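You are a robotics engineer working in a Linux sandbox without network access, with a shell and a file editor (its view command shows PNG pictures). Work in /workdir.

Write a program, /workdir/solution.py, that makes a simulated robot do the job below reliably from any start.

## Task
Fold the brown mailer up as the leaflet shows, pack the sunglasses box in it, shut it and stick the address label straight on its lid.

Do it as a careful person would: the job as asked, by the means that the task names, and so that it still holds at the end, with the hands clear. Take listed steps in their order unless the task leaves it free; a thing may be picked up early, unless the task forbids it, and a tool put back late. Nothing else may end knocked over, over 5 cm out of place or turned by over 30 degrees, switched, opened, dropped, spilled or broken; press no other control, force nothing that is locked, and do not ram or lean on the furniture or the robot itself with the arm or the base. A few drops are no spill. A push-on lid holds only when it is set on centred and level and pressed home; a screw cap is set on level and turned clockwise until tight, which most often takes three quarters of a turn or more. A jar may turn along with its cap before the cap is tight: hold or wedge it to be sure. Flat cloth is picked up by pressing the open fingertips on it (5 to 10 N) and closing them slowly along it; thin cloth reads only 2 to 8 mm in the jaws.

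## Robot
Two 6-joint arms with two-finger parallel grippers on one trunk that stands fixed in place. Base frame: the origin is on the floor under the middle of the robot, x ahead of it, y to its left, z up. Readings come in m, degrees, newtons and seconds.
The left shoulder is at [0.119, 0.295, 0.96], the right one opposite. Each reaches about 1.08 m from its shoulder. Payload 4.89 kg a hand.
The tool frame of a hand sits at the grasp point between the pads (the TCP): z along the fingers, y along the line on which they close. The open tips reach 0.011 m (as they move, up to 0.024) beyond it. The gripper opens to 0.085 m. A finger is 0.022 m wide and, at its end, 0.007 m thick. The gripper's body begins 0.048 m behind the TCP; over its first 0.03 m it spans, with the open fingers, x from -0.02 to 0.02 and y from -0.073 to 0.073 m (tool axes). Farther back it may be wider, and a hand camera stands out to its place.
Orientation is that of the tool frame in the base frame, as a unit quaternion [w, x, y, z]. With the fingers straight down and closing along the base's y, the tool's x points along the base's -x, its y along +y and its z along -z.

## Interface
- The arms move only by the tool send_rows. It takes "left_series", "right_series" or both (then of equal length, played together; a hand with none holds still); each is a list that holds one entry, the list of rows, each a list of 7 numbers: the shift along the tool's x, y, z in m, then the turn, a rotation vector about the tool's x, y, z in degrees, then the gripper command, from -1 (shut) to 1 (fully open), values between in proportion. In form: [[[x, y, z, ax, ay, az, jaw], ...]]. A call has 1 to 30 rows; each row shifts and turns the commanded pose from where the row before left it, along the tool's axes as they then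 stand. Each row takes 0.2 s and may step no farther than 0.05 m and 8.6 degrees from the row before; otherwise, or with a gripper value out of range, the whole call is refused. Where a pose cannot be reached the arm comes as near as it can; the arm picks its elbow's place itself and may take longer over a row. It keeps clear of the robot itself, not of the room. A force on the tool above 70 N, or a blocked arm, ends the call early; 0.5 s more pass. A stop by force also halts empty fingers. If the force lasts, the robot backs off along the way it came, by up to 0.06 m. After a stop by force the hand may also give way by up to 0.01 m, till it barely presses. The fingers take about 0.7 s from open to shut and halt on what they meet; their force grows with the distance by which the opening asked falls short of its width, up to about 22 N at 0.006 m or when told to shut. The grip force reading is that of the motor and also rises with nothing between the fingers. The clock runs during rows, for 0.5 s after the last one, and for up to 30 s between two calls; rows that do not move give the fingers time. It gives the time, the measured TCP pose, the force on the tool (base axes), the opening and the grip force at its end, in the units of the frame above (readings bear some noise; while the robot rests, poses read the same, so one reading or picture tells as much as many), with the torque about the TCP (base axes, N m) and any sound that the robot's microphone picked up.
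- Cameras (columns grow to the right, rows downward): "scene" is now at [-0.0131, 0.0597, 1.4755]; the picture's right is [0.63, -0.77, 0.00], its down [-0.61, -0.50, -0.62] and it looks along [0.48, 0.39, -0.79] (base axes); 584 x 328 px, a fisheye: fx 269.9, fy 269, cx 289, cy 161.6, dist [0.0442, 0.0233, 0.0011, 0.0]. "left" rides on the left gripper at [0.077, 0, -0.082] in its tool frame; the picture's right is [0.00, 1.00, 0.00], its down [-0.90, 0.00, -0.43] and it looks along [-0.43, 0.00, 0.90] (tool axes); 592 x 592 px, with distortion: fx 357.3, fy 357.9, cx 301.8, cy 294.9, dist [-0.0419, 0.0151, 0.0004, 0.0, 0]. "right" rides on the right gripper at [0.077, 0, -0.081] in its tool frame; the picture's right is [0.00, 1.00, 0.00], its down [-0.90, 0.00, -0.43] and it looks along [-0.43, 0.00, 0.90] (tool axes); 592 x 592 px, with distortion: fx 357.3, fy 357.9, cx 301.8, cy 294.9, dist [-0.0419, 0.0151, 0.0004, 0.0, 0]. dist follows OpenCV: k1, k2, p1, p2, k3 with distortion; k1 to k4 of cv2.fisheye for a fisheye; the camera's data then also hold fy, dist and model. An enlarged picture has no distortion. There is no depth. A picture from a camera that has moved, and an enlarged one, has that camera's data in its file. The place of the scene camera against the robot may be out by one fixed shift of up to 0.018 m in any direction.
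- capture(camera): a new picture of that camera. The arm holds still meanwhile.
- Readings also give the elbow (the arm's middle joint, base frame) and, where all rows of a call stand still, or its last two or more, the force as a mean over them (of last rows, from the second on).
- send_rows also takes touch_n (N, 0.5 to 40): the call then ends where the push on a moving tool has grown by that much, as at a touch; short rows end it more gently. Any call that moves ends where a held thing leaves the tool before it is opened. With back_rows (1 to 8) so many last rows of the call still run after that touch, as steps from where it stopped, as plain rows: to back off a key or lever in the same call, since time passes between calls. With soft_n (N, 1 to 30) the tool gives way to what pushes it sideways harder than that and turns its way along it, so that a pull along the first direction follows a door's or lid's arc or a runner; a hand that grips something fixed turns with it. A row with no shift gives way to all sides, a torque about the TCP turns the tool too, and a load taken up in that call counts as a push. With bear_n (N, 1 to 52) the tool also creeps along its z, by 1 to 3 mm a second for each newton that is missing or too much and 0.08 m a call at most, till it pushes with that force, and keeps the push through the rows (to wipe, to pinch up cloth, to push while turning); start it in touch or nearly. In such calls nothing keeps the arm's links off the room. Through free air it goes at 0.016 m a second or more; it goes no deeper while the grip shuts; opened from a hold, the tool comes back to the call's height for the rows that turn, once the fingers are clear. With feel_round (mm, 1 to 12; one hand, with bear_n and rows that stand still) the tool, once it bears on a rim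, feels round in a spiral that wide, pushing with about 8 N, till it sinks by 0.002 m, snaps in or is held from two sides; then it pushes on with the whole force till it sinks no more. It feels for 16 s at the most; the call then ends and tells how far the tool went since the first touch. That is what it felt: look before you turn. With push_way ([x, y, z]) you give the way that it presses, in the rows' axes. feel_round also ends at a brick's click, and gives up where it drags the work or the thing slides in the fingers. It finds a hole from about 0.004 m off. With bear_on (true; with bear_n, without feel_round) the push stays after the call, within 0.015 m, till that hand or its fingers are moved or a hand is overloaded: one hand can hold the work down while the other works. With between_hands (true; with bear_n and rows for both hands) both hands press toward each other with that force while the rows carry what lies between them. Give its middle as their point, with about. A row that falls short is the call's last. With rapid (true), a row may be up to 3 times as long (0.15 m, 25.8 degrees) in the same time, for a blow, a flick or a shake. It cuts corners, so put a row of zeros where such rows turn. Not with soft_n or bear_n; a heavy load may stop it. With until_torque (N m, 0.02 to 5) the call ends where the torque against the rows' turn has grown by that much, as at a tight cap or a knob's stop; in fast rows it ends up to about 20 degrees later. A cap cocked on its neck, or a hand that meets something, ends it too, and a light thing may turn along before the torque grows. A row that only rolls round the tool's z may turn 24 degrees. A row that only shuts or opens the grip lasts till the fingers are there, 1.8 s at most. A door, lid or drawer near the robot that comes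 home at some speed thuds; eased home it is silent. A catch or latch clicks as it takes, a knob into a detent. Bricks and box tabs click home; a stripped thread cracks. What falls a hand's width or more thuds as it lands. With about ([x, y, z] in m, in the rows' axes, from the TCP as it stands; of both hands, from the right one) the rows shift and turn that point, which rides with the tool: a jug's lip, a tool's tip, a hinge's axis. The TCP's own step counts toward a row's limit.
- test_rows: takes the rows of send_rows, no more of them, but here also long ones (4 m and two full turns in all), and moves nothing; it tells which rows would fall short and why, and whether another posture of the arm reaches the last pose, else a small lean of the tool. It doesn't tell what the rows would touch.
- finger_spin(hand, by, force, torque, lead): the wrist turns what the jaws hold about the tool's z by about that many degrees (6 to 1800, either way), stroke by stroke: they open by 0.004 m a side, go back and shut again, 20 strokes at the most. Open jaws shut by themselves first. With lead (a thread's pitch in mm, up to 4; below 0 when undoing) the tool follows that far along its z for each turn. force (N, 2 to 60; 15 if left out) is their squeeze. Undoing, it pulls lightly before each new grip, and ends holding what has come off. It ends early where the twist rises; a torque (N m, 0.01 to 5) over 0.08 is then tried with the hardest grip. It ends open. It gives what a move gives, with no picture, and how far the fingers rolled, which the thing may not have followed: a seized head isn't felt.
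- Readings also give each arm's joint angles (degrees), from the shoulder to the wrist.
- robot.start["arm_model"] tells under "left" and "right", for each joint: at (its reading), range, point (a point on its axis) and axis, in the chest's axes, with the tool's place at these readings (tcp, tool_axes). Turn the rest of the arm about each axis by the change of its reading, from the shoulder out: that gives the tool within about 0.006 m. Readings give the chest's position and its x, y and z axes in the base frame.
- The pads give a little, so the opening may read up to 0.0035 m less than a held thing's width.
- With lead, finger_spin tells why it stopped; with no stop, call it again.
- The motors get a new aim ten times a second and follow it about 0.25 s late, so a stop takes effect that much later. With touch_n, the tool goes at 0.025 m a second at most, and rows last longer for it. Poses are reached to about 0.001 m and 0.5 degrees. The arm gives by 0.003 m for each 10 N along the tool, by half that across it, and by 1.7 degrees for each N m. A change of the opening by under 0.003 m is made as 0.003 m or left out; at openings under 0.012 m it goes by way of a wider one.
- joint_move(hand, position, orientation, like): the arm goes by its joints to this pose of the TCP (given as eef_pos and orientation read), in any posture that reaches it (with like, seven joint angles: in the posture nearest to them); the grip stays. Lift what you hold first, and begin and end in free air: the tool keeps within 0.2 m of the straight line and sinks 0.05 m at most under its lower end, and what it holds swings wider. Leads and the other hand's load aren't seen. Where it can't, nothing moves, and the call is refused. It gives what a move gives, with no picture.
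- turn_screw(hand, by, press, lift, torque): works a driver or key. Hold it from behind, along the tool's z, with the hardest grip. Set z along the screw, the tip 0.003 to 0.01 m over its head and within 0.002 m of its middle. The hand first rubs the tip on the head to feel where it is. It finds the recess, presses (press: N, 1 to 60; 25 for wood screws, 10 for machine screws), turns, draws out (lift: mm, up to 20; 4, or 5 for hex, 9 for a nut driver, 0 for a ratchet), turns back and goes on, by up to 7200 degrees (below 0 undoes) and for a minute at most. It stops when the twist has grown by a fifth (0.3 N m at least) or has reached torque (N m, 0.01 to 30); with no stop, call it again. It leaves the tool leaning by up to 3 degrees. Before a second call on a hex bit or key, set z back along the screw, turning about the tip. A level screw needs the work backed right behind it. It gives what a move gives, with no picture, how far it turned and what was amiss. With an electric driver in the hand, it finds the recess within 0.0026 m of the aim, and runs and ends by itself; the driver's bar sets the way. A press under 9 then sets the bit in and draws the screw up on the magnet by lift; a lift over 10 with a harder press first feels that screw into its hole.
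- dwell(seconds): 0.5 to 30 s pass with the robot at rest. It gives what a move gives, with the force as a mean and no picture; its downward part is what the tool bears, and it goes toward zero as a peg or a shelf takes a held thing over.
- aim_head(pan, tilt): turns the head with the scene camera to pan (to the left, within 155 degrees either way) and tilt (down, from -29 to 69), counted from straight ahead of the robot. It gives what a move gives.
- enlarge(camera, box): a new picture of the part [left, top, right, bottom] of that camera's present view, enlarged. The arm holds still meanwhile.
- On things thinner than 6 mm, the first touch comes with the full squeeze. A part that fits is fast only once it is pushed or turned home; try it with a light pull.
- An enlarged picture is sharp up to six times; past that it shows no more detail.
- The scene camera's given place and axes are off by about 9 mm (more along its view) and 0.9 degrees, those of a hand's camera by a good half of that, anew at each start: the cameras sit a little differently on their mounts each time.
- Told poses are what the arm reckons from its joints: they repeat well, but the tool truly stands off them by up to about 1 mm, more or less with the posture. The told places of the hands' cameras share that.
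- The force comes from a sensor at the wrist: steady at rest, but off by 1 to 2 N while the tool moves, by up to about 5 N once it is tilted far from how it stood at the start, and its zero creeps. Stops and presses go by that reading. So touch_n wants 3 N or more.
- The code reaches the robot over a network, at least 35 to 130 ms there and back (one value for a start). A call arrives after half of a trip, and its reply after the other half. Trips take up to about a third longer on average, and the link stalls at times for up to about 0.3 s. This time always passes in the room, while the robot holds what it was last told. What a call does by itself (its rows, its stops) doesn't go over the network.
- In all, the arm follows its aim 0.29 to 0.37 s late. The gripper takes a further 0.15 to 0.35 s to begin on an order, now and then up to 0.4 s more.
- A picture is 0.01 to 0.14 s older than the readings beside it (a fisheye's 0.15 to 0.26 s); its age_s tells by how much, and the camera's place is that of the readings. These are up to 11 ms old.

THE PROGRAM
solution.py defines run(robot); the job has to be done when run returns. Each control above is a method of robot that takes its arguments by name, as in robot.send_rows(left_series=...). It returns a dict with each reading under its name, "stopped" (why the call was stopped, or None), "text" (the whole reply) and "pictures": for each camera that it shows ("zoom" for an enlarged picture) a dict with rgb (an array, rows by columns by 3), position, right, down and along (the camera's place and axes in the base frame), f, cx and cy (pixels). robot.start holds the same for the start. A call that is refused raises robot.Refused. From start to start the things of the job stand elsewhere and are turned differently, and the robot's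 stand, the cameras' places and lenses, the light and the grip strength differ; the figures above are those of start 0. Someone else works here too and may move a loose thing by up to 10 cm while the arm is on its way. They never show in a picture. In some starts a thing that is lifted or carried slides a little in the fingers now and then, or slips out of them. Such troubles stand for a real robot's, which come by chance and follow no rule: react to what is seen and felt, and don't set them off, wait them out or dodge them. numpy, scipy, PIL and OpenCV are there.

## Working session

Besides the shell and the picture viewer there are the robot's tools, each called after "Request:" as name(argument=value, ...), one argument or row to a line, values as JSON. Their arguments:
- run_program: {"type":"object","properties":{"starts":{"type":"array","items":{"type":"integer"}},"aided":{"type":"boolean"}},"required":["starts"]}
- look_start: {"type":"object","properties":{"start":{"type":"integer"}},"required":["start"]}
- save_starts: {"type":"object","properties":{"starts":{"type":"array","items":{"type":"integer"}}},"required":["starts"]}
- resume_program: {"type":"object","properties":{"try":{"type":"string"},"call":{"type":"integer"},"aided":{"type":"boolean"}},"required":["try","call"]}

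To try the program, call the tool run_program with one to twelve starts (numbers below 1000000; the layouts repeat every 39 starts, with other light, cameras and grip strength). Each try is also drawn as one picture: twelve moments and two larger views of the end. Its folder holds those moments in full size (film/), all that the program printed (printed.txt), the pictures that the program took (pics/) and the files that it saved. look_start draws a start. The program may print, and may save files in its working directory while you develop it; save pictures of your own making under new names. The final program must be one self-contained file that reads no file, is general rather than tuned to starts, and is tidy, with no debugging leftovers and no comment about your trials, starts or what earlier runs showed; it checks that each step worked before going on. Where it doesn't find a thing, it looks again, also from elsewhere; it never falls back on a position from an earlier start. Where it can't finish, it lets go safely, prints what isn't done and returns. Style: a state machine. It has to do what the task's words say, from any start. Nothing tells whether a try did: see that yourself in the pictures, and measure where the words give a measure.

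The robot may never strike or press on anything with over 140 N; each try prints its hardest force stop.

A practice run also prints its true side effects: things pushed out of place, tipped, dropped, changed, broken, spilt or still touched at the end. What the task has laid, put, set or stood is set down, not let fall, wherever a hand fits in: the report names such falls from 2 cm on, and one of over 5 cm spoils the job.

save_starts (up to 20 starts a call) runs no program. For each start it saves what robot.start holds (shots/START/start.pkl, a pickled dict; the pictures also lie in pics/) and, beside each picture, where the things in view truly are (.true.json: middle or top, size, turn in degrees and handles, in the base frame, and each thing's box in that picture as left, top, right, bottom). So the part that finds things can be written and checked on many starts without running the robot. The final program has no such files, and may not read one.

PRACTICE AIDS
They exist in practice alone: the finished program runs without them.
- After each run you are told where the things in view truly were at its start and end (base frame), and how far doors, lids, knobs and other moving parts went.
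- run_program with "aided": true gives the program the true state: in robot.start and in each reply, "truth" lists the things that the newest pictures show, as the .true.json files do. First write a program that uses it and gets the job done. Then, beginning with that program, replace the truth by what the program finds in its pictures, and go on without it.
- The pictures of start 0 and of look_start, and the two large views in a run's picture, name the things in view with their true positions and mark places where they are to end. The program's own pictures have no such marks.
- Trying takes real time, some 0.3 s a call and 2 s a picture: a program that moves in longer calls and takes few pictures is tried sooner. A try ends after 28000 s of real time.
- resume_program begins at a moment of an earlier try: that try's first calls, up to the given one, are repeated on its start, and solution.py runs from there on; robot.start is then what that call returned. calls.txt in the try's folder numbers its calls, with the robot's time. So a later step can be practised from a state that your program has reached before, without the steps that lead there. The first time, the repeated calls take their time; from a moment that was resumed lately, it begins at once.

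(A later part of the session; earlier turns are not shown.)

```bash
cd /workdir; ls; wc -l dev/*.py
```

```text
__pycache__
dev
pics
runs
shots
solution.py
start0
   27 dev/cam.py
   46 dev/card.py
  101 dev/dry.py
   34 dev/kin.py
   18 dev/lay.py
   70 dev/lib0.py
  106 dev/lib1.py
  123 dev/lib2.py
   10 dev/mont.py
   10 dev/opt.py
   39 dev/pinopt.py
   17 dev/search.py
  200 dev/steps.py
    1 dev/tbl.py
  802 total
```

```bash
cd /workdir; cat dev/lib2.py; cat dev/go.sh dev/lg.sh dev/lg2.sh
```

```text
import numpy as np
from scipy.spatial.transform import Rotation as Rot
np.set_printoptions(precision=1, suppress=True, linewidth=200)
LOG=open('log.txt','w')
def log(*a): print(*a,file=LOG,flush=True)
def sind(a): return np.sin(np.radians(a))
def cosd(a): return np.cos(np.radians(a))
def wrap(a): return (a+180)%360-180
def Rz(d): return Rot.from_euler('z',d,degrees=True).as_matrix()
def heading(a): return np.array([cosd(a),sind(a),0.])
UP=np.array([0,0,1.])
def tipz(gap): return -32.6+np.sqrt(57.2**2-(gap/2-5.5)**2)
class Frame:
    def __init__(s,c,yaw): s.c=np.array([c[0],c[1],740.]); s.yaw=yaw; s.R=Rz(yaw)
    def out(s,x): return s.c+np.asarray(x,float)@s.R.T
    def into(s,p): return (np.asarray(p,float)-s.c)@s.R
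def attitude(cam,lean=0,toward=0): return np.array([cam,lean*cosd(toward),lean*sind(toward)],float)
def axes(att): return Rot.from_rotvec([-att[2],att[1],0],degrees=True).as_matrix()@Rz(att[0]+180)@np.diag([-1.,1,-1])
def att_of(R,near):
    w=-R[:,2]; h=np.hypot(w[0],w[1]); l=np.degrees(np.arctan2(h,w[2]))*w[:2]/max(h,1e-9)
    x=Rot.from_rotvec([l[1],-l[0],0],degrees=True).as_matrix()@R[:,0]
    return np.array([near+wrap(np.degrees(np.arctan2(x[1],x[0]))-near),*l])
class Hand:
    def __init__(s,c,h):
        s.c=c; s.h=h; s.side=-1 if h=='left' else 1; s.base=np.array([60.,-420.*s.side,740]); s.gap=min(85,s.width); s.finger=0
        s.att=np.array([s.mid(),0,0]); s.sync(); s.n=1
    @property
    def width(s): return s.c.last[s.h+'_gripper_width']*1000
    def pose(s):
        q=s.c.last[s.h+'_orientation']; return np.array(s.c.last[s.h+'_eef_pos'])*1000,Rot.from_quat([*q[1:],q[0]]).as_matrix()
    def sync(s,g=1):
        p,R=s.pose(); a=att_of(R,s.att[0]); s.p=p if g==1 else s.p+g*(p-s.p); s.att=s.att+g*(a-s.att); s.n=0 if g==1 else s.n
    @property
    def F(s): return np.array(s.c.last[s.h+'_ft_force'])@s.c.M.R
    def off(s): return np.array([0,s.finger*s.gap/2,tipz(s.gap)])
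    def tip(s): p,R=s.pose(); return s.c.M.into(p+R@s.off())
    def jaw(s): return float(np.clip(s.gap/42.5-1,-1,1))
    def world(s,att):
        M=s.c.M; mid=s.mid(); return np.array([mid+wrap(att[0]+M.yaw-mid),*(M.R[:2,:2]@att[1:])])
    def mid(s): d=s.c.M.c-s.base; return 180+np.degrees(np.arctan2(d[1],d[0]))-12*s.side
    def rows(s,wps,step,turn,grip=99):
        out=[]
        for w in wps:
            w=(*w,None,None); a0,g0=s.att,s.gap; R0=axes(a0)
            a1=a0 if w[1] is None else s.world(w[1]); g1=g0 if w[2] is None else w[2]
            t0=s.p+R0@s.off(); t1=s.c.M.out(w[0])
            n=max(1,int(np.ceil(max(np.linalg.norm(t1-t0)/step,(abs(a1[0]-a0[0])+np.linalg.norm(a1[1:]-a0[1:]))/turn,abs(g1-g0)/grip))))
            for k in np.arange(1,n+1)/n:
                s.gap=g0+(g1-g0)*k; s.att=a0+(a1-a0)*k; R=axes(s.att); p=t0+(t1-t0)*k-R@s.off()
                out.append([*map(float,(p-s.p)@R0/1000),*map(float,Rot.from_matrix(R0.T@R).as_rotvec(degrees=True)),s.jaw()]); s.p,R0=p,R
        return out
    def send(s,rows,free=False,**kw):
        c=s.c
        if 'push_way' in kw: kw['push_way']=list(map(float,s.pose()[1].T@c.M.R@np.array(kw['push_way'],float)))
        for i in range(0,len(rows),30):
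            c.last=c.r.send_rows(**{s.h+'_series':[rows[i:i+30]]},**kw); c.n+=1
            x=[l[:150] for l in c.last['text'].split('\n') if any(k in l.lower() for k in('reach','sound','click','heard','microphone','thud'))]
            if x: log('  !',c.n,x)
            if c.last['stopped'] or 'out of reach' in c.last['text']:
                if 'touch_n' not in kw and 'held thing' not in (c.last['stopped'] or ''): log('  stop:',c.n,(c.last['stopped'] or '')[:150])
                s.sync(); return False
        if 'bear_n' in kw: s.sync()
        elif free: s.n+=1; s.sync(1/min(s.n,4)-1e-9)
        return True
    def path(s,wps,step=35,turn=8.,rest=0,grip=99,**kw):
        rows=s.rows(wps,step,turn,grip); return s.send(rows+[[0,0,0,0,0,0,s.jaw()]]*rest,**kw)
    def to(s,p,att=None,gap=None,**kw): return s.path([(p,att,gap)],**kw)
    def fly(s,*wps,**kw):
        if not s.path(wps,free=True,rest=1,**kw) and 'held thing' in (s.c.last['stopped'] or ''): s.path(wps,free=True,rest=1,**kw)
    def air(s,p,att=None,gap=None,**kw): s.fly((p,att,gap),**kw)
    def still(s,n=3,gap=None,**kw):
        if gap is not None: s.gap=gap
        return s.send([[0,0,0,0,0,0,s.jaw()]]*n,**kw)
    def rep(s,x=''): log(s.c.n,x,s.h[0],s.tip(),s.F,'g%.0f'%s.width,nz(s.c.last))
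    def back(s,att): return -axes(att)[:,2]
    def use(s,att,d): s.finger=np.sign(axes(att)[:,1]@np.array(d,float))
    def pin(s,u,v,att,n=30,high=150):
        s.finger=0; p=np.array([u,v,3.]); b=s.back(att)
        s.fly((p+b*high/b[2],att,0),(p+b*25,)); s.to(p-UP*8,step=4,touch_n=5)
        s.still(8,bear_n=n,bear_on=True,push_way=-UP)
    def draw(s,high=150):
        b=-s.pose()[1][:,2]@s.c.M.R; t=s.tip(); s.fly((t+UP*12,),(t+UP*12+b*max(0,high-t[2])/b[2],))
    def park(s):
        M=s.c.M; d=M.c-s.base; a=np.degrees(np.arctan2(d[1],d[0]))-25*s.side; s.finger=0
        t=s.tip(); s.fly((np.r_[t[:2],max(t[2],260)],),(M.into(s.base+heading(a)*450+UP*300),attitude(270)))
SHORT={'front':'f','back':'b','left':'l','right':'r','wall':'w','ear':'e','outer':'o','inner':'i','top':'t','tuck':'tuck','flap':''}
def nz(r): return ' '.join('%s=%.0f'%(''.join(SHORT.get(x,x) for x in k.split()),v) for k,v in sorted((t['name'][13:],t['now']) for t in r.get('truth',[]) if 'now' in t) if abs(v)>0.5)
def thing(r,name):
    for t in r.get('truth',[]):
        if t['name']==name: return Frame(np.array(t['centre'])*1000,t['yaw'])
def proj(pic,P):
    d=np.array(P)/1000-pic['position']; x,y,z=d@pic['right'],d@pic['down'],d@pic['along']
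    r=np.hypot(x,y); th=np.arctan2(r,z); k=pic['dist']; td=th*(1+k[0]*th**2+k[1]*th**4)
    return pic['cx']+pic['f']*x/r*td, pic['cy']+pic['f']*y/r*td
class Ctx:
    def __init__(c,robot):
        c.r=robot; c.last=robot.start; c.n=0; r=robot.capture(camera='scene'); c.n+=1; c.pic=r['pictures']['scene']
        c.M=thing(r,'brown mailer') or thing(robot.start,'brown mailer') or Frame((650,-234),-72); c.L=Hand(c,'left'); c.R=Hand(c,'right')
        c.N,c.Fa=sorted((c.L,c.R),key=lambda h:np.linalg.norm(h.base-c.M.c)); c.hand={-1:c.L,1:c.R}
    def zoom(c,x=(0,0,0),half=45):
        u,v=proj(c.pic,c.M.out(x)); H,W=c.pic['rgb'].shape[:2]; u=int(np.clip(u,half,W-half)); v=int(np.clip(v,half,H-half))
        r=c.r.enlarge(camera='scene',box=[u-half,v-half,u+half,v+half]); c.n+=1; c.fix(r); log(c.n,'zoom',nz(r)); return r
    def fix(c,r=None):
        m=thing(r or c.last,'brown mailer')
        if m is None: return log('  no truth')
        if np.linalg.norm(m.c-c.M.c)>1.5 or m.yaw!=c.M.yaw: log('  moved',c.M.into(m.c)[:2],m.yaw-c.M.yaw)
        c.M=m
def sweep(hinge,out,inn,r,angles,att):
    """fingertip centres that hold a flap (along out at 0 deg, along inn at 90) at these angles"""
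    W=[]
    for k,a in enumerate(angles):
        A=att(a) if callable(att) else att; R=axes(A); e=out*cosd(a)+inn*sind(a); n=inn*cosd(a)-out*sind(a)
        W.append((hinge+e*r-n*(1.5+11*abs(R[:,0]@n)+7*abs(R[:,1]@n)),A))
    return W
U,V=np.eye(3)[:2]
def raising(hinge,out,L,d,angles,att):
    """fingertip centres that carry a flap of length L by its free edge, d from the tip, and push it with the tip once it stands steeper than the finger"""
    W=[]
    for a in angles:
        A=att(a) if callable(att) else att; R=axes(A); e=out*cosd(a)+UP*sind(a); n=UP*cosd(a)-out*sind(a); b=-R[:,2]; x=R[:,0]*np.sign(R[:,0]@n)
        if b@n>0: W.append((hinge+e*L-n*(1.5+7*abs(R[:,1]@n))-x*11-b*d,A))
        else: W+=sweep(hinge,out,UP,L-d,[a],A)
    return W
#!/bin/bash
# usage: dev/go.sh 'body of run()'
cd /workdir; cat dev/lib2.py dev/tbl.py dev/steps.py > solution.py; printf 'def run(robot):\n    c=Ctx(robot)\n%s\n' "$(echo "$1" | sed 's/^/    /')" >> solution.py; python -m py_compile solution.py; date
#!/bin/bash
cd /workdir; date; d=$(ls -d runs/*/|tail -1); echo $d; sed -E "s/ ([lr](fe|be|iw|wt|ow))=(8[4-9]|9[0-5])\b//g; s/ (lid|tuck|.lidwing|[lr](fe|be|iw|wt|ow))=-?[12]\b//g" $d/log.txt; grep -A12 Traceback $d/printed.txt
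true
#!/bin/bash
/workdir/dev/lg.sh | sed -E 's/ (bw|fw|lid|.lidwing|tuck)=(8[89]|9[0-2])//g' | tr -s ' ' | awk '/^ /{printf " |%s",$0;next}{printf "\n%s",$0}' | sed 's/address label/L/; s/label feeder/F/'
```

```bash
cd /workdir; cat dev/steps.py
```

```text
def table(c):
    for xy,o,yaw in TB:
        if np.linalg.norm(np.array(xy)*1000-c.M.c[:2])<3:
            c.T=T=Frame(o,yaw); return Frame(T.out((277,-132,0)),yaw)
def drag(c,H,shift):
    att=attitude(270+wrap(c.G.yaw-c.M.yaw)); p=np.array([0,35,3.]); H.finger=0
    H.fly((np.r_[H.tip()[:2],max(H.tip()[2],150)],),(p+UP*150,att,0),(p+UP*20,)); H.to(p-UP*8,step=4,touch_n=5)
    H.still(4,bear_n=15); t=H.tip(); H.to(t+shift*(1.2+4/np.linalg.norm(shift)),step=8,bear_n=15); H.rep('drag'); H.draw(100)
def turn(c,H,a):
    s=np.sign(a); piv=np.array([0,-25,0.]); p=np.array([s*(83+11),256,0.5]); H.finger=0; cam=0 if s>0 else 180
    if abs(wrap(cam+c.M.yaw-H.mid()))>110: cam+=180
    H.fly((np.r_[H.tip()[:2],max(H.tip()[2],100)],),(p+(s*15,0,100),attitude(cam),0),(p+(s*15,0,12),))
    H.path([(p+(s*15,0,0),),(p,)]+[(piv+Rz(b)@(p-piv),attitude(cam+b)) for b in np.linspace(0,a,12)[1:]],step=8); H.rep('turn')
    t=H.tip(); H.fly((t+Rz(a)@(s*6,0,0),),(t+Rz(a)@(s*6,0,100),))
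def align(c):
    H=c.N
    for i in range(10):
        a=wrap(c.G.yaw-c.M.yaw); d=c.M.into(c.G.c); log('off',d,a)
        if abs(a)>1.5: turn(c,H,np.clip(a,-35,35))
        elif np.linalg.norm(d)>6: drag(c,H,d)
        else: return
        H.park(); c.zoom()
def back1(c,top=68):
    P,W=c.Fa,c.N; s=W.side; P.finger=W.finger=0; to=90-55*s
    h=np.array([80*s,59,1.5]); att=attitude(to+180,42,to); d=heading(to)
    pa=attitude(270,25,270-45*s); p=np.array([-25*s,-85,3.]); w=raising(h,V,217,20,np.linspace(9,top,12),att); q=(w[0][0]-d*4)*(1,1,0)+UP*11
    W.fly((q+d*30+UP*120,att,0),(q+d*40,))
    P.fly((p+P.back(pa)*150,pa,0),(p+UP*15,)); P.to(p-UP*13,step=4,rest=2); P.rep('seesaw'); c.zoom((0,120,30),55)
    W.to(q,step=12); W.rep('under'); P.air(p+UP*30,step=6); c.zoom((0,120,30),55)
    P.pin(0,25,pa,high=60); c.fix(); P.rep('pinned')
    W.path(w,step=15,rest=2); W.rep('up')
    W.fly(*raising(h,V,217,20,np.linspace(top,22,8),att),step=25); W.air(W.tip()+d*40); c.zoom((0,120,30),55)
def arc(*A,step=8): return np.concatenate([np.linspace(a,b,int(abs(b-a)/step)+2) for a,b in zip(A,A[1:])])
def back2(c,top=166,n=3,wait=8):
    P,W=c.Fa,c.N; s=W.side
    P.draw(100); P.pin(-s*185,0,attitude(270,15,270-45*s),high=100)
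    h=np.array([30*s,59,1.5]); W.finger=0; att=lambda a: attitude(270,np.interp(a,(30,70),(20,14)),np.interp(a,(60,120),(90,90-50*s)))
    w=raising(h,V,237,22,arc(20,125,step=6),att); W.fly((W.tip()+V*30,),(w[0][0]+V*10,w[0][1]))
    go=lambda r,*A: sweep(h,V,UP,r,arc(*A),att)
    W.path(w+go(120,135,135)+go(48,135,135),step=20,rest=2); W.rep('slid'); c.zoom((0,40,40),40)
    for i in range(n):
        W.path(go(48,135,top),step=6,rest=2); W.rep('over'); c.zoom((0,40,30),30); W.still(5*wait); W.path(go(48,top,125),step=10,rest=1)
    W.path(go(215,125,125)+raising(h,V,237,22,arc(125,70),att),step=25); W.fly((W.tip()+(0,15,60),),((s*60,0,330),)); P.draw(); c.zoom((0,40,60),55)
def front(c,top=166,n=3,wait=8):
    P,W=c.N,c.Fa; s=P.side; W.finger=0; to=270-15*s; att=attitude(to+180,40,to); h=np.array([-s*45,-59,1.5])
    go=lambda *A: raising(h,-V,63,16,arc(*A,step=10),att)
    w=go(0,top); q=w[0][0]-UP*10
    W.air(q+(-s*60,-40,170),att,0)
    P.pin(s*65,27,attitude(270,23,270+38*s)); c.fix()
    W.fly((q+(0,-30,60),),(q+(0,-30,0),),(q,)); W.rep('under'); c.fix()
    W.path(w,step=10,rest=2); W.rep('over'); c.zoom((0,-40,20),35)
    for i in range(n):
        W.still(5*wait); W.path(go(top,80),step=10,rest=2); W.rep('rest')
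        if i<n-1: W.path(go(80,top),step=10,rest=2); W.rep('over')
    W.fly(*go(80,60),step=15); W.air(W.tip()+(0,-40,100)); W.park(); P.draw(); c.zoom((0,0,40),45)
def hook(c,x): getattr(type(c.r),'place',lambda *a:0)(c.r,x)
def station(c,s):
    off=14 if s==c.N.side==-1 else 0
    p=c.T.out((262,-65,0)); d=c.Fa.base-p; return Frame(p,np.degrees(np.arctan2(d[1],d[0]))-(90-90*s)-3+off)
def grab(c,s,u=48):
    H=c.N; H.finger=0; att=sat(s,0,14,0); p=np.array([-s*u,-59,29.]); t=H.tip(); b=H.back(att)
    H.fly((np.r_[t[:2],max(t[2],150)],),(p+b*120-V*10,att,40),(p+b*45,),(p,)); H.still(1,gap=0); H.rep('held'); c.grip=p,att
def carry(c,G,way=0,via=(0,0)):
    H=c.N; M=c.M; a=wrap(G.yaw-M.yaw); a=a if a*way>=0 else a+360*way; p,att=c.grip; hook(c,H.h); W=[]
    for k in np.linspace(0,1,25)[1:]:
        W.append((M.into(M.c+(G.c-M.c)*k**2+c.T.R@np.r_[via,0]*np.sin(np.pi*k**2))+Rz(a*k)@p,np.r_[att[0]+a*k,Rz(a*k)[:2,:2]@att[1:]]))
    H.path(W,step=20,turn=6); c.M=G; hook(c,G)
def letgo(c):
    H=c.N; p,att=c.grip; b=H.back(att); H.to(H.tip()+UP*1); H.still(1,gap=30); H.fly((p+b*45,),(p+b*120-V*10,))
def sat(s,cam,lean,toward): return attitude(cam,lean,toward) if s<0 else attitude(180-cam,lean,180-toward)
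def ear(c,s,f,start=-68,top=160,wait=3):
    W=c.Fa; W.finger=0; h=np.array([s*95,f*59,33.]); I=lambda a,*y: np.interp(a,(-55,10,50,130),y)
    att=(lambda a: sat(s,265,26,195)) if f<0 else (lambda a: sat(s,I(a,250,260,270,255),I(a,44,46,44,30),I(a,160,176,195,258)))
    go=lambda *A: sweep(h,s*U,-V*f,42,arc(*A,step=14),att); w=go(start,top); b=W.back(w[0][1])
    W.fly((w[0][0]+b*130,w[0][1],0),w[0]); W.rep('at ear')
    W.path(w,step=14,rest=5*wait); W.rep('ear')
    W.fly(*go(top,60),(go(60,60)[0][0]+(s*50,0,80),),step=20); W.rep('free')
def hold(c,s): c.N.still(8,bear_n=15,bear_on=True,push_way=-UP); c.N.rep('hold')
def nudge(c,s):
    W=c.Fa; W.finger=0; a=sat(s,265,26,205); b=sat(s,250,35,180)
    W.fly(((s*200,0,150),b),((s*200,105,150),),((s*130,105,150),)); W.path([((s*130,50,150),)],step=12,rest=3); W.rep('back')
    W.fly(((s*130,90,150),),((s*210,90,150),)); W.rep('free')
def lift(c,s):
    W=c.Fa; W.finger=0; h=np.array([s*98.3,-15,1.5]); att=sat(s,180,35,192)
    w=raising(h,s*U,132,18,np.linspace(0,90,13),att); q=w[0][0]-UP*12
    W.fly((q+(s*35,0,140),att,0),(q+(s*35,0,0),),(q,))
    W.path(w,step=12,rest=2); W.rep('lifted')
    W.path([((s*p[0],-15,p[1]),) for p in ((90,104),(80,100),(70,94),(62,85),(58,77))],step=8,rest=5); W.rep('broken')
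    W.fly(((s*70,-15,100),),((s*100,-15,115),),((s*200,-15,115),),step=20); W.rep('free')
def roll(c,s):
    W=c.Fa; W.use(attitude(270),s*U); P=lambda u,z,l,g: ((s*u,-12,z),sat(s,270,l,180)-(0,0,7),g)
    W.fly(P(215,110,30,55),P(215,90,50,55),P(190,35,55,55)); W.rep('start')
    W.path([P(160,45,55,55),P(130,55,55,55),P(102,55,48,55),P(101,55,25,55),P(101,56,0,56),P(101,48,0,55)],step=8,turn=5,rest=2); W.rep('over')
    if W.F[2]>15: return
    W.path([P(101,35,0,47),P(101,26,0,38),P(101,22,0,30),P(101,22,0,24),P(101,23,0,18),P(101,24,0,12)],step=2.5,grip=2.5,rest=3); W.rep('down')
    W.finger=0; W.path([P(95,24,0,2)],rest=5); W.rep('pinched')
    W.still(4,gap=28); W.air((s*95,-12,85))
    W.air((s*94,-5,76),gap=0); W.to((s*94,-5,55),step=3,touch_n=5); W.still(6,bear_n=18); W.rep('home'); W.draw()
def side(c,s):
    k='l' if s<0 else 'r'; st=lambda **kw: getattr(type(c.r),'set',lambda *a,**k:0)(c.r,**kw)
    hold(c,s); c.fix(); st(skip=k+'be'); ear(c,s,1); st(skip=k+'fe',**{k+'be':90}); ear(c,s,-1); st(**{k+'fe':90})
    if s==-c.N.side: nudge(c,s)
    c.zoom((s*90,0,30),25); log('EARS',c.n); lift(c,s); st(skip=k+'be '+k+'fe'); roll(c,s); st(**{k+'ow':90,k+'wt':90,k+'iw':90}); c.Fa.park(); letgo(c); c.zoom(); log('SIDE',c.n)
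def tuck(c,s,top=98):
    W=c.Fa; W.finger=0; P=lambda u,a,g: ((s*u,59-33*sind(a),179+33*cosd(a)),sat(s,180-a,90,180),g)
    W.fly(((s*220,20,230),sat(s,180,50,180),50),P(130,0,50),P(60,0,50)); W.still(1,gap=0); W.rep('tuck held')
    W.path([P(60,a,0) for a in arc(0,top)],turn=6,rest=3); W.rep('creased')
    W.path([P(60,a,0) for a in arc(top,60)],turn=6); W.still(1,gap=36); W.fly(P(150,60,36),((s*220,20,220),sat(s,180,70,180))); W.rep('free')
def wing(c,s,tops=(165,),wait=4):
    W=c.Fa; att=sat(s,180,55,180); W.use(att,-V)
    def P(a):
        r=np.interp(a,(90,130),(46,42)); u=87.3+np.interp(a,(0,60),(0,6.3))+r*cosd(a)+1.5*sind(a); v=59-r*sind(a)+1.5*cosd(a)+np.interp(a,(0,45,80,100),(13.5,7,7,0))
        return (s*u,v,116),att,np.interp(a,(105,125),(50,61.5-v))
    W.fly(((s*200,90,150),att,50),((s*133,90,116),))
    W.path([P(a) for a in arc(0,90)],step=8,rest=2); W.rep('wing 90')
    for top in tops:
        W.path([P(a) for a in arc(90,top)],step=8,grip=5,rest=5); W.rep('squeezed'); c.zoom((s*70,59,120),20); W.still(5*wait)
        W.path([P(a) for a in arc(top,70)],step=8,grip=5,rest=3); W.rep('rest'); c.zoom((s*70,59,120),20)
    W.fly(((s*200,30,150),)); W.finger=0
def station3(c):
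    p=c.T.out((320,40,0)); d=c.N.base-p; return Frame(p,np.degrees(np.arctan2(d[1],d[0]))+90)
def fetch(c,B):
    H=c.N; H.finger=0; M=c.M; o=c.T.yaw-M.yaw; att=attitude(o+300,33,o+205); p=M.into(B.c)+UP*36; d=M.into(c.T.out((530,-80,36)))-p; b=H.back(att)
    H.fly((np.r_[H.tip()[:2],280],),(p+b*200,att,0),(p+b*25,)); H.to(p-UP*8,step=4,touch_n=4)
    H.still(4,bear_n=9,push_way=-UP); H.to(H.tip()+d*1.1,step=8,bear_n=9,push_way=-UP); H.rep('fetched'); H.draw(200)
def pack(c,B,test=()):
    H=c.N; H.finger=0; M=c.M; p=M.into(B.c); a=wrap(B.yaw-M.yaw); cam=min((a,a+180),key=lambda k:abs(wrap(k+M.yaw-H.mid())))
    H.fly((np.r_[H.tip()[:2],260],),(p+UP*200,attitude(cam),80),(p+UP*22,)); 
    for g in (58,55,52): H.still(4,gap=g); H.rep('teal %.1f %.1f'%(H.width,c.last[H.h+'_finger_force']))
    cam2=min((0,180),key=lambda k:abs(wrap(k+M.yaw-H.mid()))); att=attitude(cam2,13,270); b=H.back(att)
    P=lambda v,z: (np.array([0,v,z+18*cosd(13)+27*sind(13)])+b*4,att)
    H.fly((p+UP*300,),(np.array([0,-130,300]),att),P(-110,110),P(-24,72),step=30); H.rep('above'); c.zoom((0,0,60),30)
    H.path([P(-20,55),P(2,20),P(7,3.5)],step=6,rest=2); H.rep('down'); c.zoom((0,0,60),30)
    for g in test: H.still(4,gap=g); H.rep('teal %.1f %.1f'%(H.width,c.last[H.h+'_finger_force']))
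    H.still(3,gap=62); H.rep('open'); H.fly(P(0,22),P(-18,42),P(-40,65),P(-90,130),step=15); c.zoom((0,0,60),30)
def brace(c):
    W=c.Fa; s=W.side; W.finger=0; att=sat(s,180,30,180); p=np.array([s*103,0,66.]); b=W.back(att)
    W.fly((p+b*150,att,0),(p+b*15,)); W.to(p-UP*8,step=3,touch_n=5); W.still(8,bear_n=15,bear_on=True,push_way=-UP); W.rep('brace')
def corner(phi,theta,d1,d2):
    e=lambda a: np.array([0,-sind(a),cosd(a)]); n=lambda a: np.array([0,cosd(a),sind(a)]); K=np.array([0,59,64.2])+114.9*e(phi)
    return K-d1*e(phi)+1.5*n(phi),K+d2*e(phi+theta)+1.5*n(phi+theta)
def close(c,top=116):
    H=c.N; cam=90-90*H.side; A=lambda l: attitude(cam,l,90); H.use(A(0),V)
    def S(*a):
        p,q=corner(*a); d=q-p; return p,A(np.degrees(np.arctan2(d[2],-d[1]))),np.linalg.norm(d)
    def push(phi,l,g=0,d1=30):
        p=corner(phi,0,d1,0)[0]; R=axes(A(l)); y=R[:,1]*-H.finger; n=np.array([0,cosd(phi),sind(phi)])
        return p+n*max(0,-(y@n)*(7 if g<10 else 0),(y@n)*7),A(l),g
    H.fly(((0,-60,300),),((0,95,290),A(20),0),push(-12,28)); H.rep('behind')
    H.path([push(a,np.interp(a,(0,48),(30,45))) for a in arc(-12,48,step=5)],step=8,rest=2); H.rep('lid 48'); c.zoom((0,0,90),30)
    w=S(48,40,30,42); H.path([push(48,45,w[2]),w],grip=15)
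    H.path([S(48,t,30,np.interp(t,(70,100),(42,32))) for t in arc(40,top,step=6)],grip=4,rest=3); H.rep('tucked'); c.zoom((0,0,90),30)
    H.path([S(a,top,30,32) for a in arc(48,69,step=3)],rest=2); H.rep('entered'); c.zoom((0,0,90),30)
    w=S(69,top,30,32); H.path([(w[0],w[1],55),push(69,0,55)],grip=6,turn=6,rest=1); H.rep('released')
    H.path([push(a,0,55) for a in arc(69,89,step=3)],rest=2); H.rep('shut')
    H.still(8,bear_n=12); H.rep('pressed'); c.zoom((0,0,60),30); H.air(H.tip()+UP*80); H.rep('off'); c.zoom((0,0,60),30); H.finger=0
def slant(yaw,beta,gamma):
    f=np.array([0,-cosd(beta),sind(beta)]); z=sind(gamma)*U-cosd(gamma)*f; x=cosd(gamma)*U+sind(gamma)*f
    return att_of(Rz(yaw)@np.c_[x,np.cross(z,x),z],yaw)
def lab(c):
    for t in c.last.get('truth',[]):
        if t['name']=='address label': log('   label',c.M.into(np.array(t['centre'])*1000),t['yaw']-c.M.yaw,t['tilt'],t['size'],t['foot_top_z'])
def peel(c,Lb,beta=35,gamma=45):
    H=c.N; H.finger=0; M=c.M; a=wrap(Lb.yaw-M.yaw); att=slant(a,beta,gamma); f=np.array([0,-cosd(beta),sind(beta)])
    Q=lambda *d: M.into(Lb.out(np.array([0,-20,75])+f*(6+11*sind(gamma))+d))
    H.fly((np.r_[H.tip()[:2],220],),(Q(-30,-60,80),att,46),(Q(-15,-50,-4),)); c.r.capture(camera=H.h)
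    H.air(Q(0,0,-4),step=10); c.r.capture(camera=H.h); H.path([(Q(0,0,0),att,0)],grip=8,rest=5); H.rep('label'); c.r.capture(camera=H.h); c.n+=3; c.zoom(Q(0,20,0),25); lab(c)
    for z in (15,40,110):
        H.to(Q(0,0,z),step=5,rest=2); H.rep('up'); c.r.capture(camera=H.h); c.n+=1; c.zoom(Q(0,20,z/2),25); lab(c)
    H.air((0,-25,170),slant(0,beta,gamma)); H.rep('over'); c.r.capture(camera=H.h); c.n+=1; c.zoom((0,0,120),30); lab(c)
    W=c.Fa; s=W.side; W.air((s*190,10,170),sat(s,180,55,180)+(90*s,0,0),85); c.r.capture(camera=W.h); c.n+=1
def peel2(c,Lb,gamma=45,top=100):
    H=c.N; H.finger=0; H.gap=0; M=c.M; a=wrap(Lb.yaw-M.yaw); r0=6+11*sind(gamma)
    P=lambda b,d=0: (M.into(Lb.out(np.array([0,-20+d,75])+np.array([0,-cosd(b),sind(b)])*(r0+d))),slant(a,b,gamma))
    for b0,b1 in((35,55),(55,75),(75,top)):
        H.path([P(b) for b in arc(b0,b1,step=5)],turn=5,rest=3); H.rep('beta %d'%b1); c.r.capture(camera=H.h); c.n+=1; lab(c)
        if np.linalg.norm(H.F)>14: return
    for d in range(6,90,10):
        H.path([P(top,d)],step=3,rest=3); H.rep('peel %d'%d); lab(c)
        if d%20==6: c.r.capture(camera=H.h); c.n+=1
        if np.linalg.norm(H.F)>15: return
    H.air((0,45,200),slant(0,90,gamma)); H.rep('over'); c.r.capture(camera=H.h); c.n+=1; c.zoom((0,40,140),30); lab(c)
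    W=c.Fa; s=W.side; W.air((s*210,45,130),sat(s,180,60,180)+(90*s,0,0),85); c.r.capture(camera=W.h); c.n+=1
def feeder(c):
    for t in c.last.get('truth',[]):
        if t['name'] in('label feeder','address label'): log('   ',t['name'],c.M.into(np.array(t['centre'])*1000),t['yaw']-c.M.yaw,t['tilt'],t['foot_top_z'])
def pulls(c,Lb,gamma=45):
    H=c.N; H.finger=0; c.M=Lb; H.rep('start'); feeder(c)
    P=lambda b,d=0,e=0: (np.array([0,-16.7,76.5+e])+np.array([0,-cosd(b),sind(b)])*(17+d),slant(0,b,gamma))
    H.path([P(35)],rest=2); H.rep('open')
    for g in (30,18,12,0): H.path([(*P(35),g)],grip=6,rest=4); H.rep('gap'); feeder(c)
    for e in (2,4,7):
        H.path([P(35,0,e)],rest=4); H.rep('up %d'%e); feeder(c)
    if np.linalg.norm(H.F)>5: 
        H.path([P(b) for b in arc(35,85,step=5)],turn=5,rest=3); H.rep('upright'); feeder(c)
        for d in range(2,20,2):
            H.path([P(85,d)],rest=4); H.rep('up %d'%d); feeder(c)
        H.still(30); H.rep('waited'); feeder(c)
    else: H.path([P(35,0,60)],rest=4); H.rep('free'); feeder(c)
    c.r.capture(camera=H.h)
```

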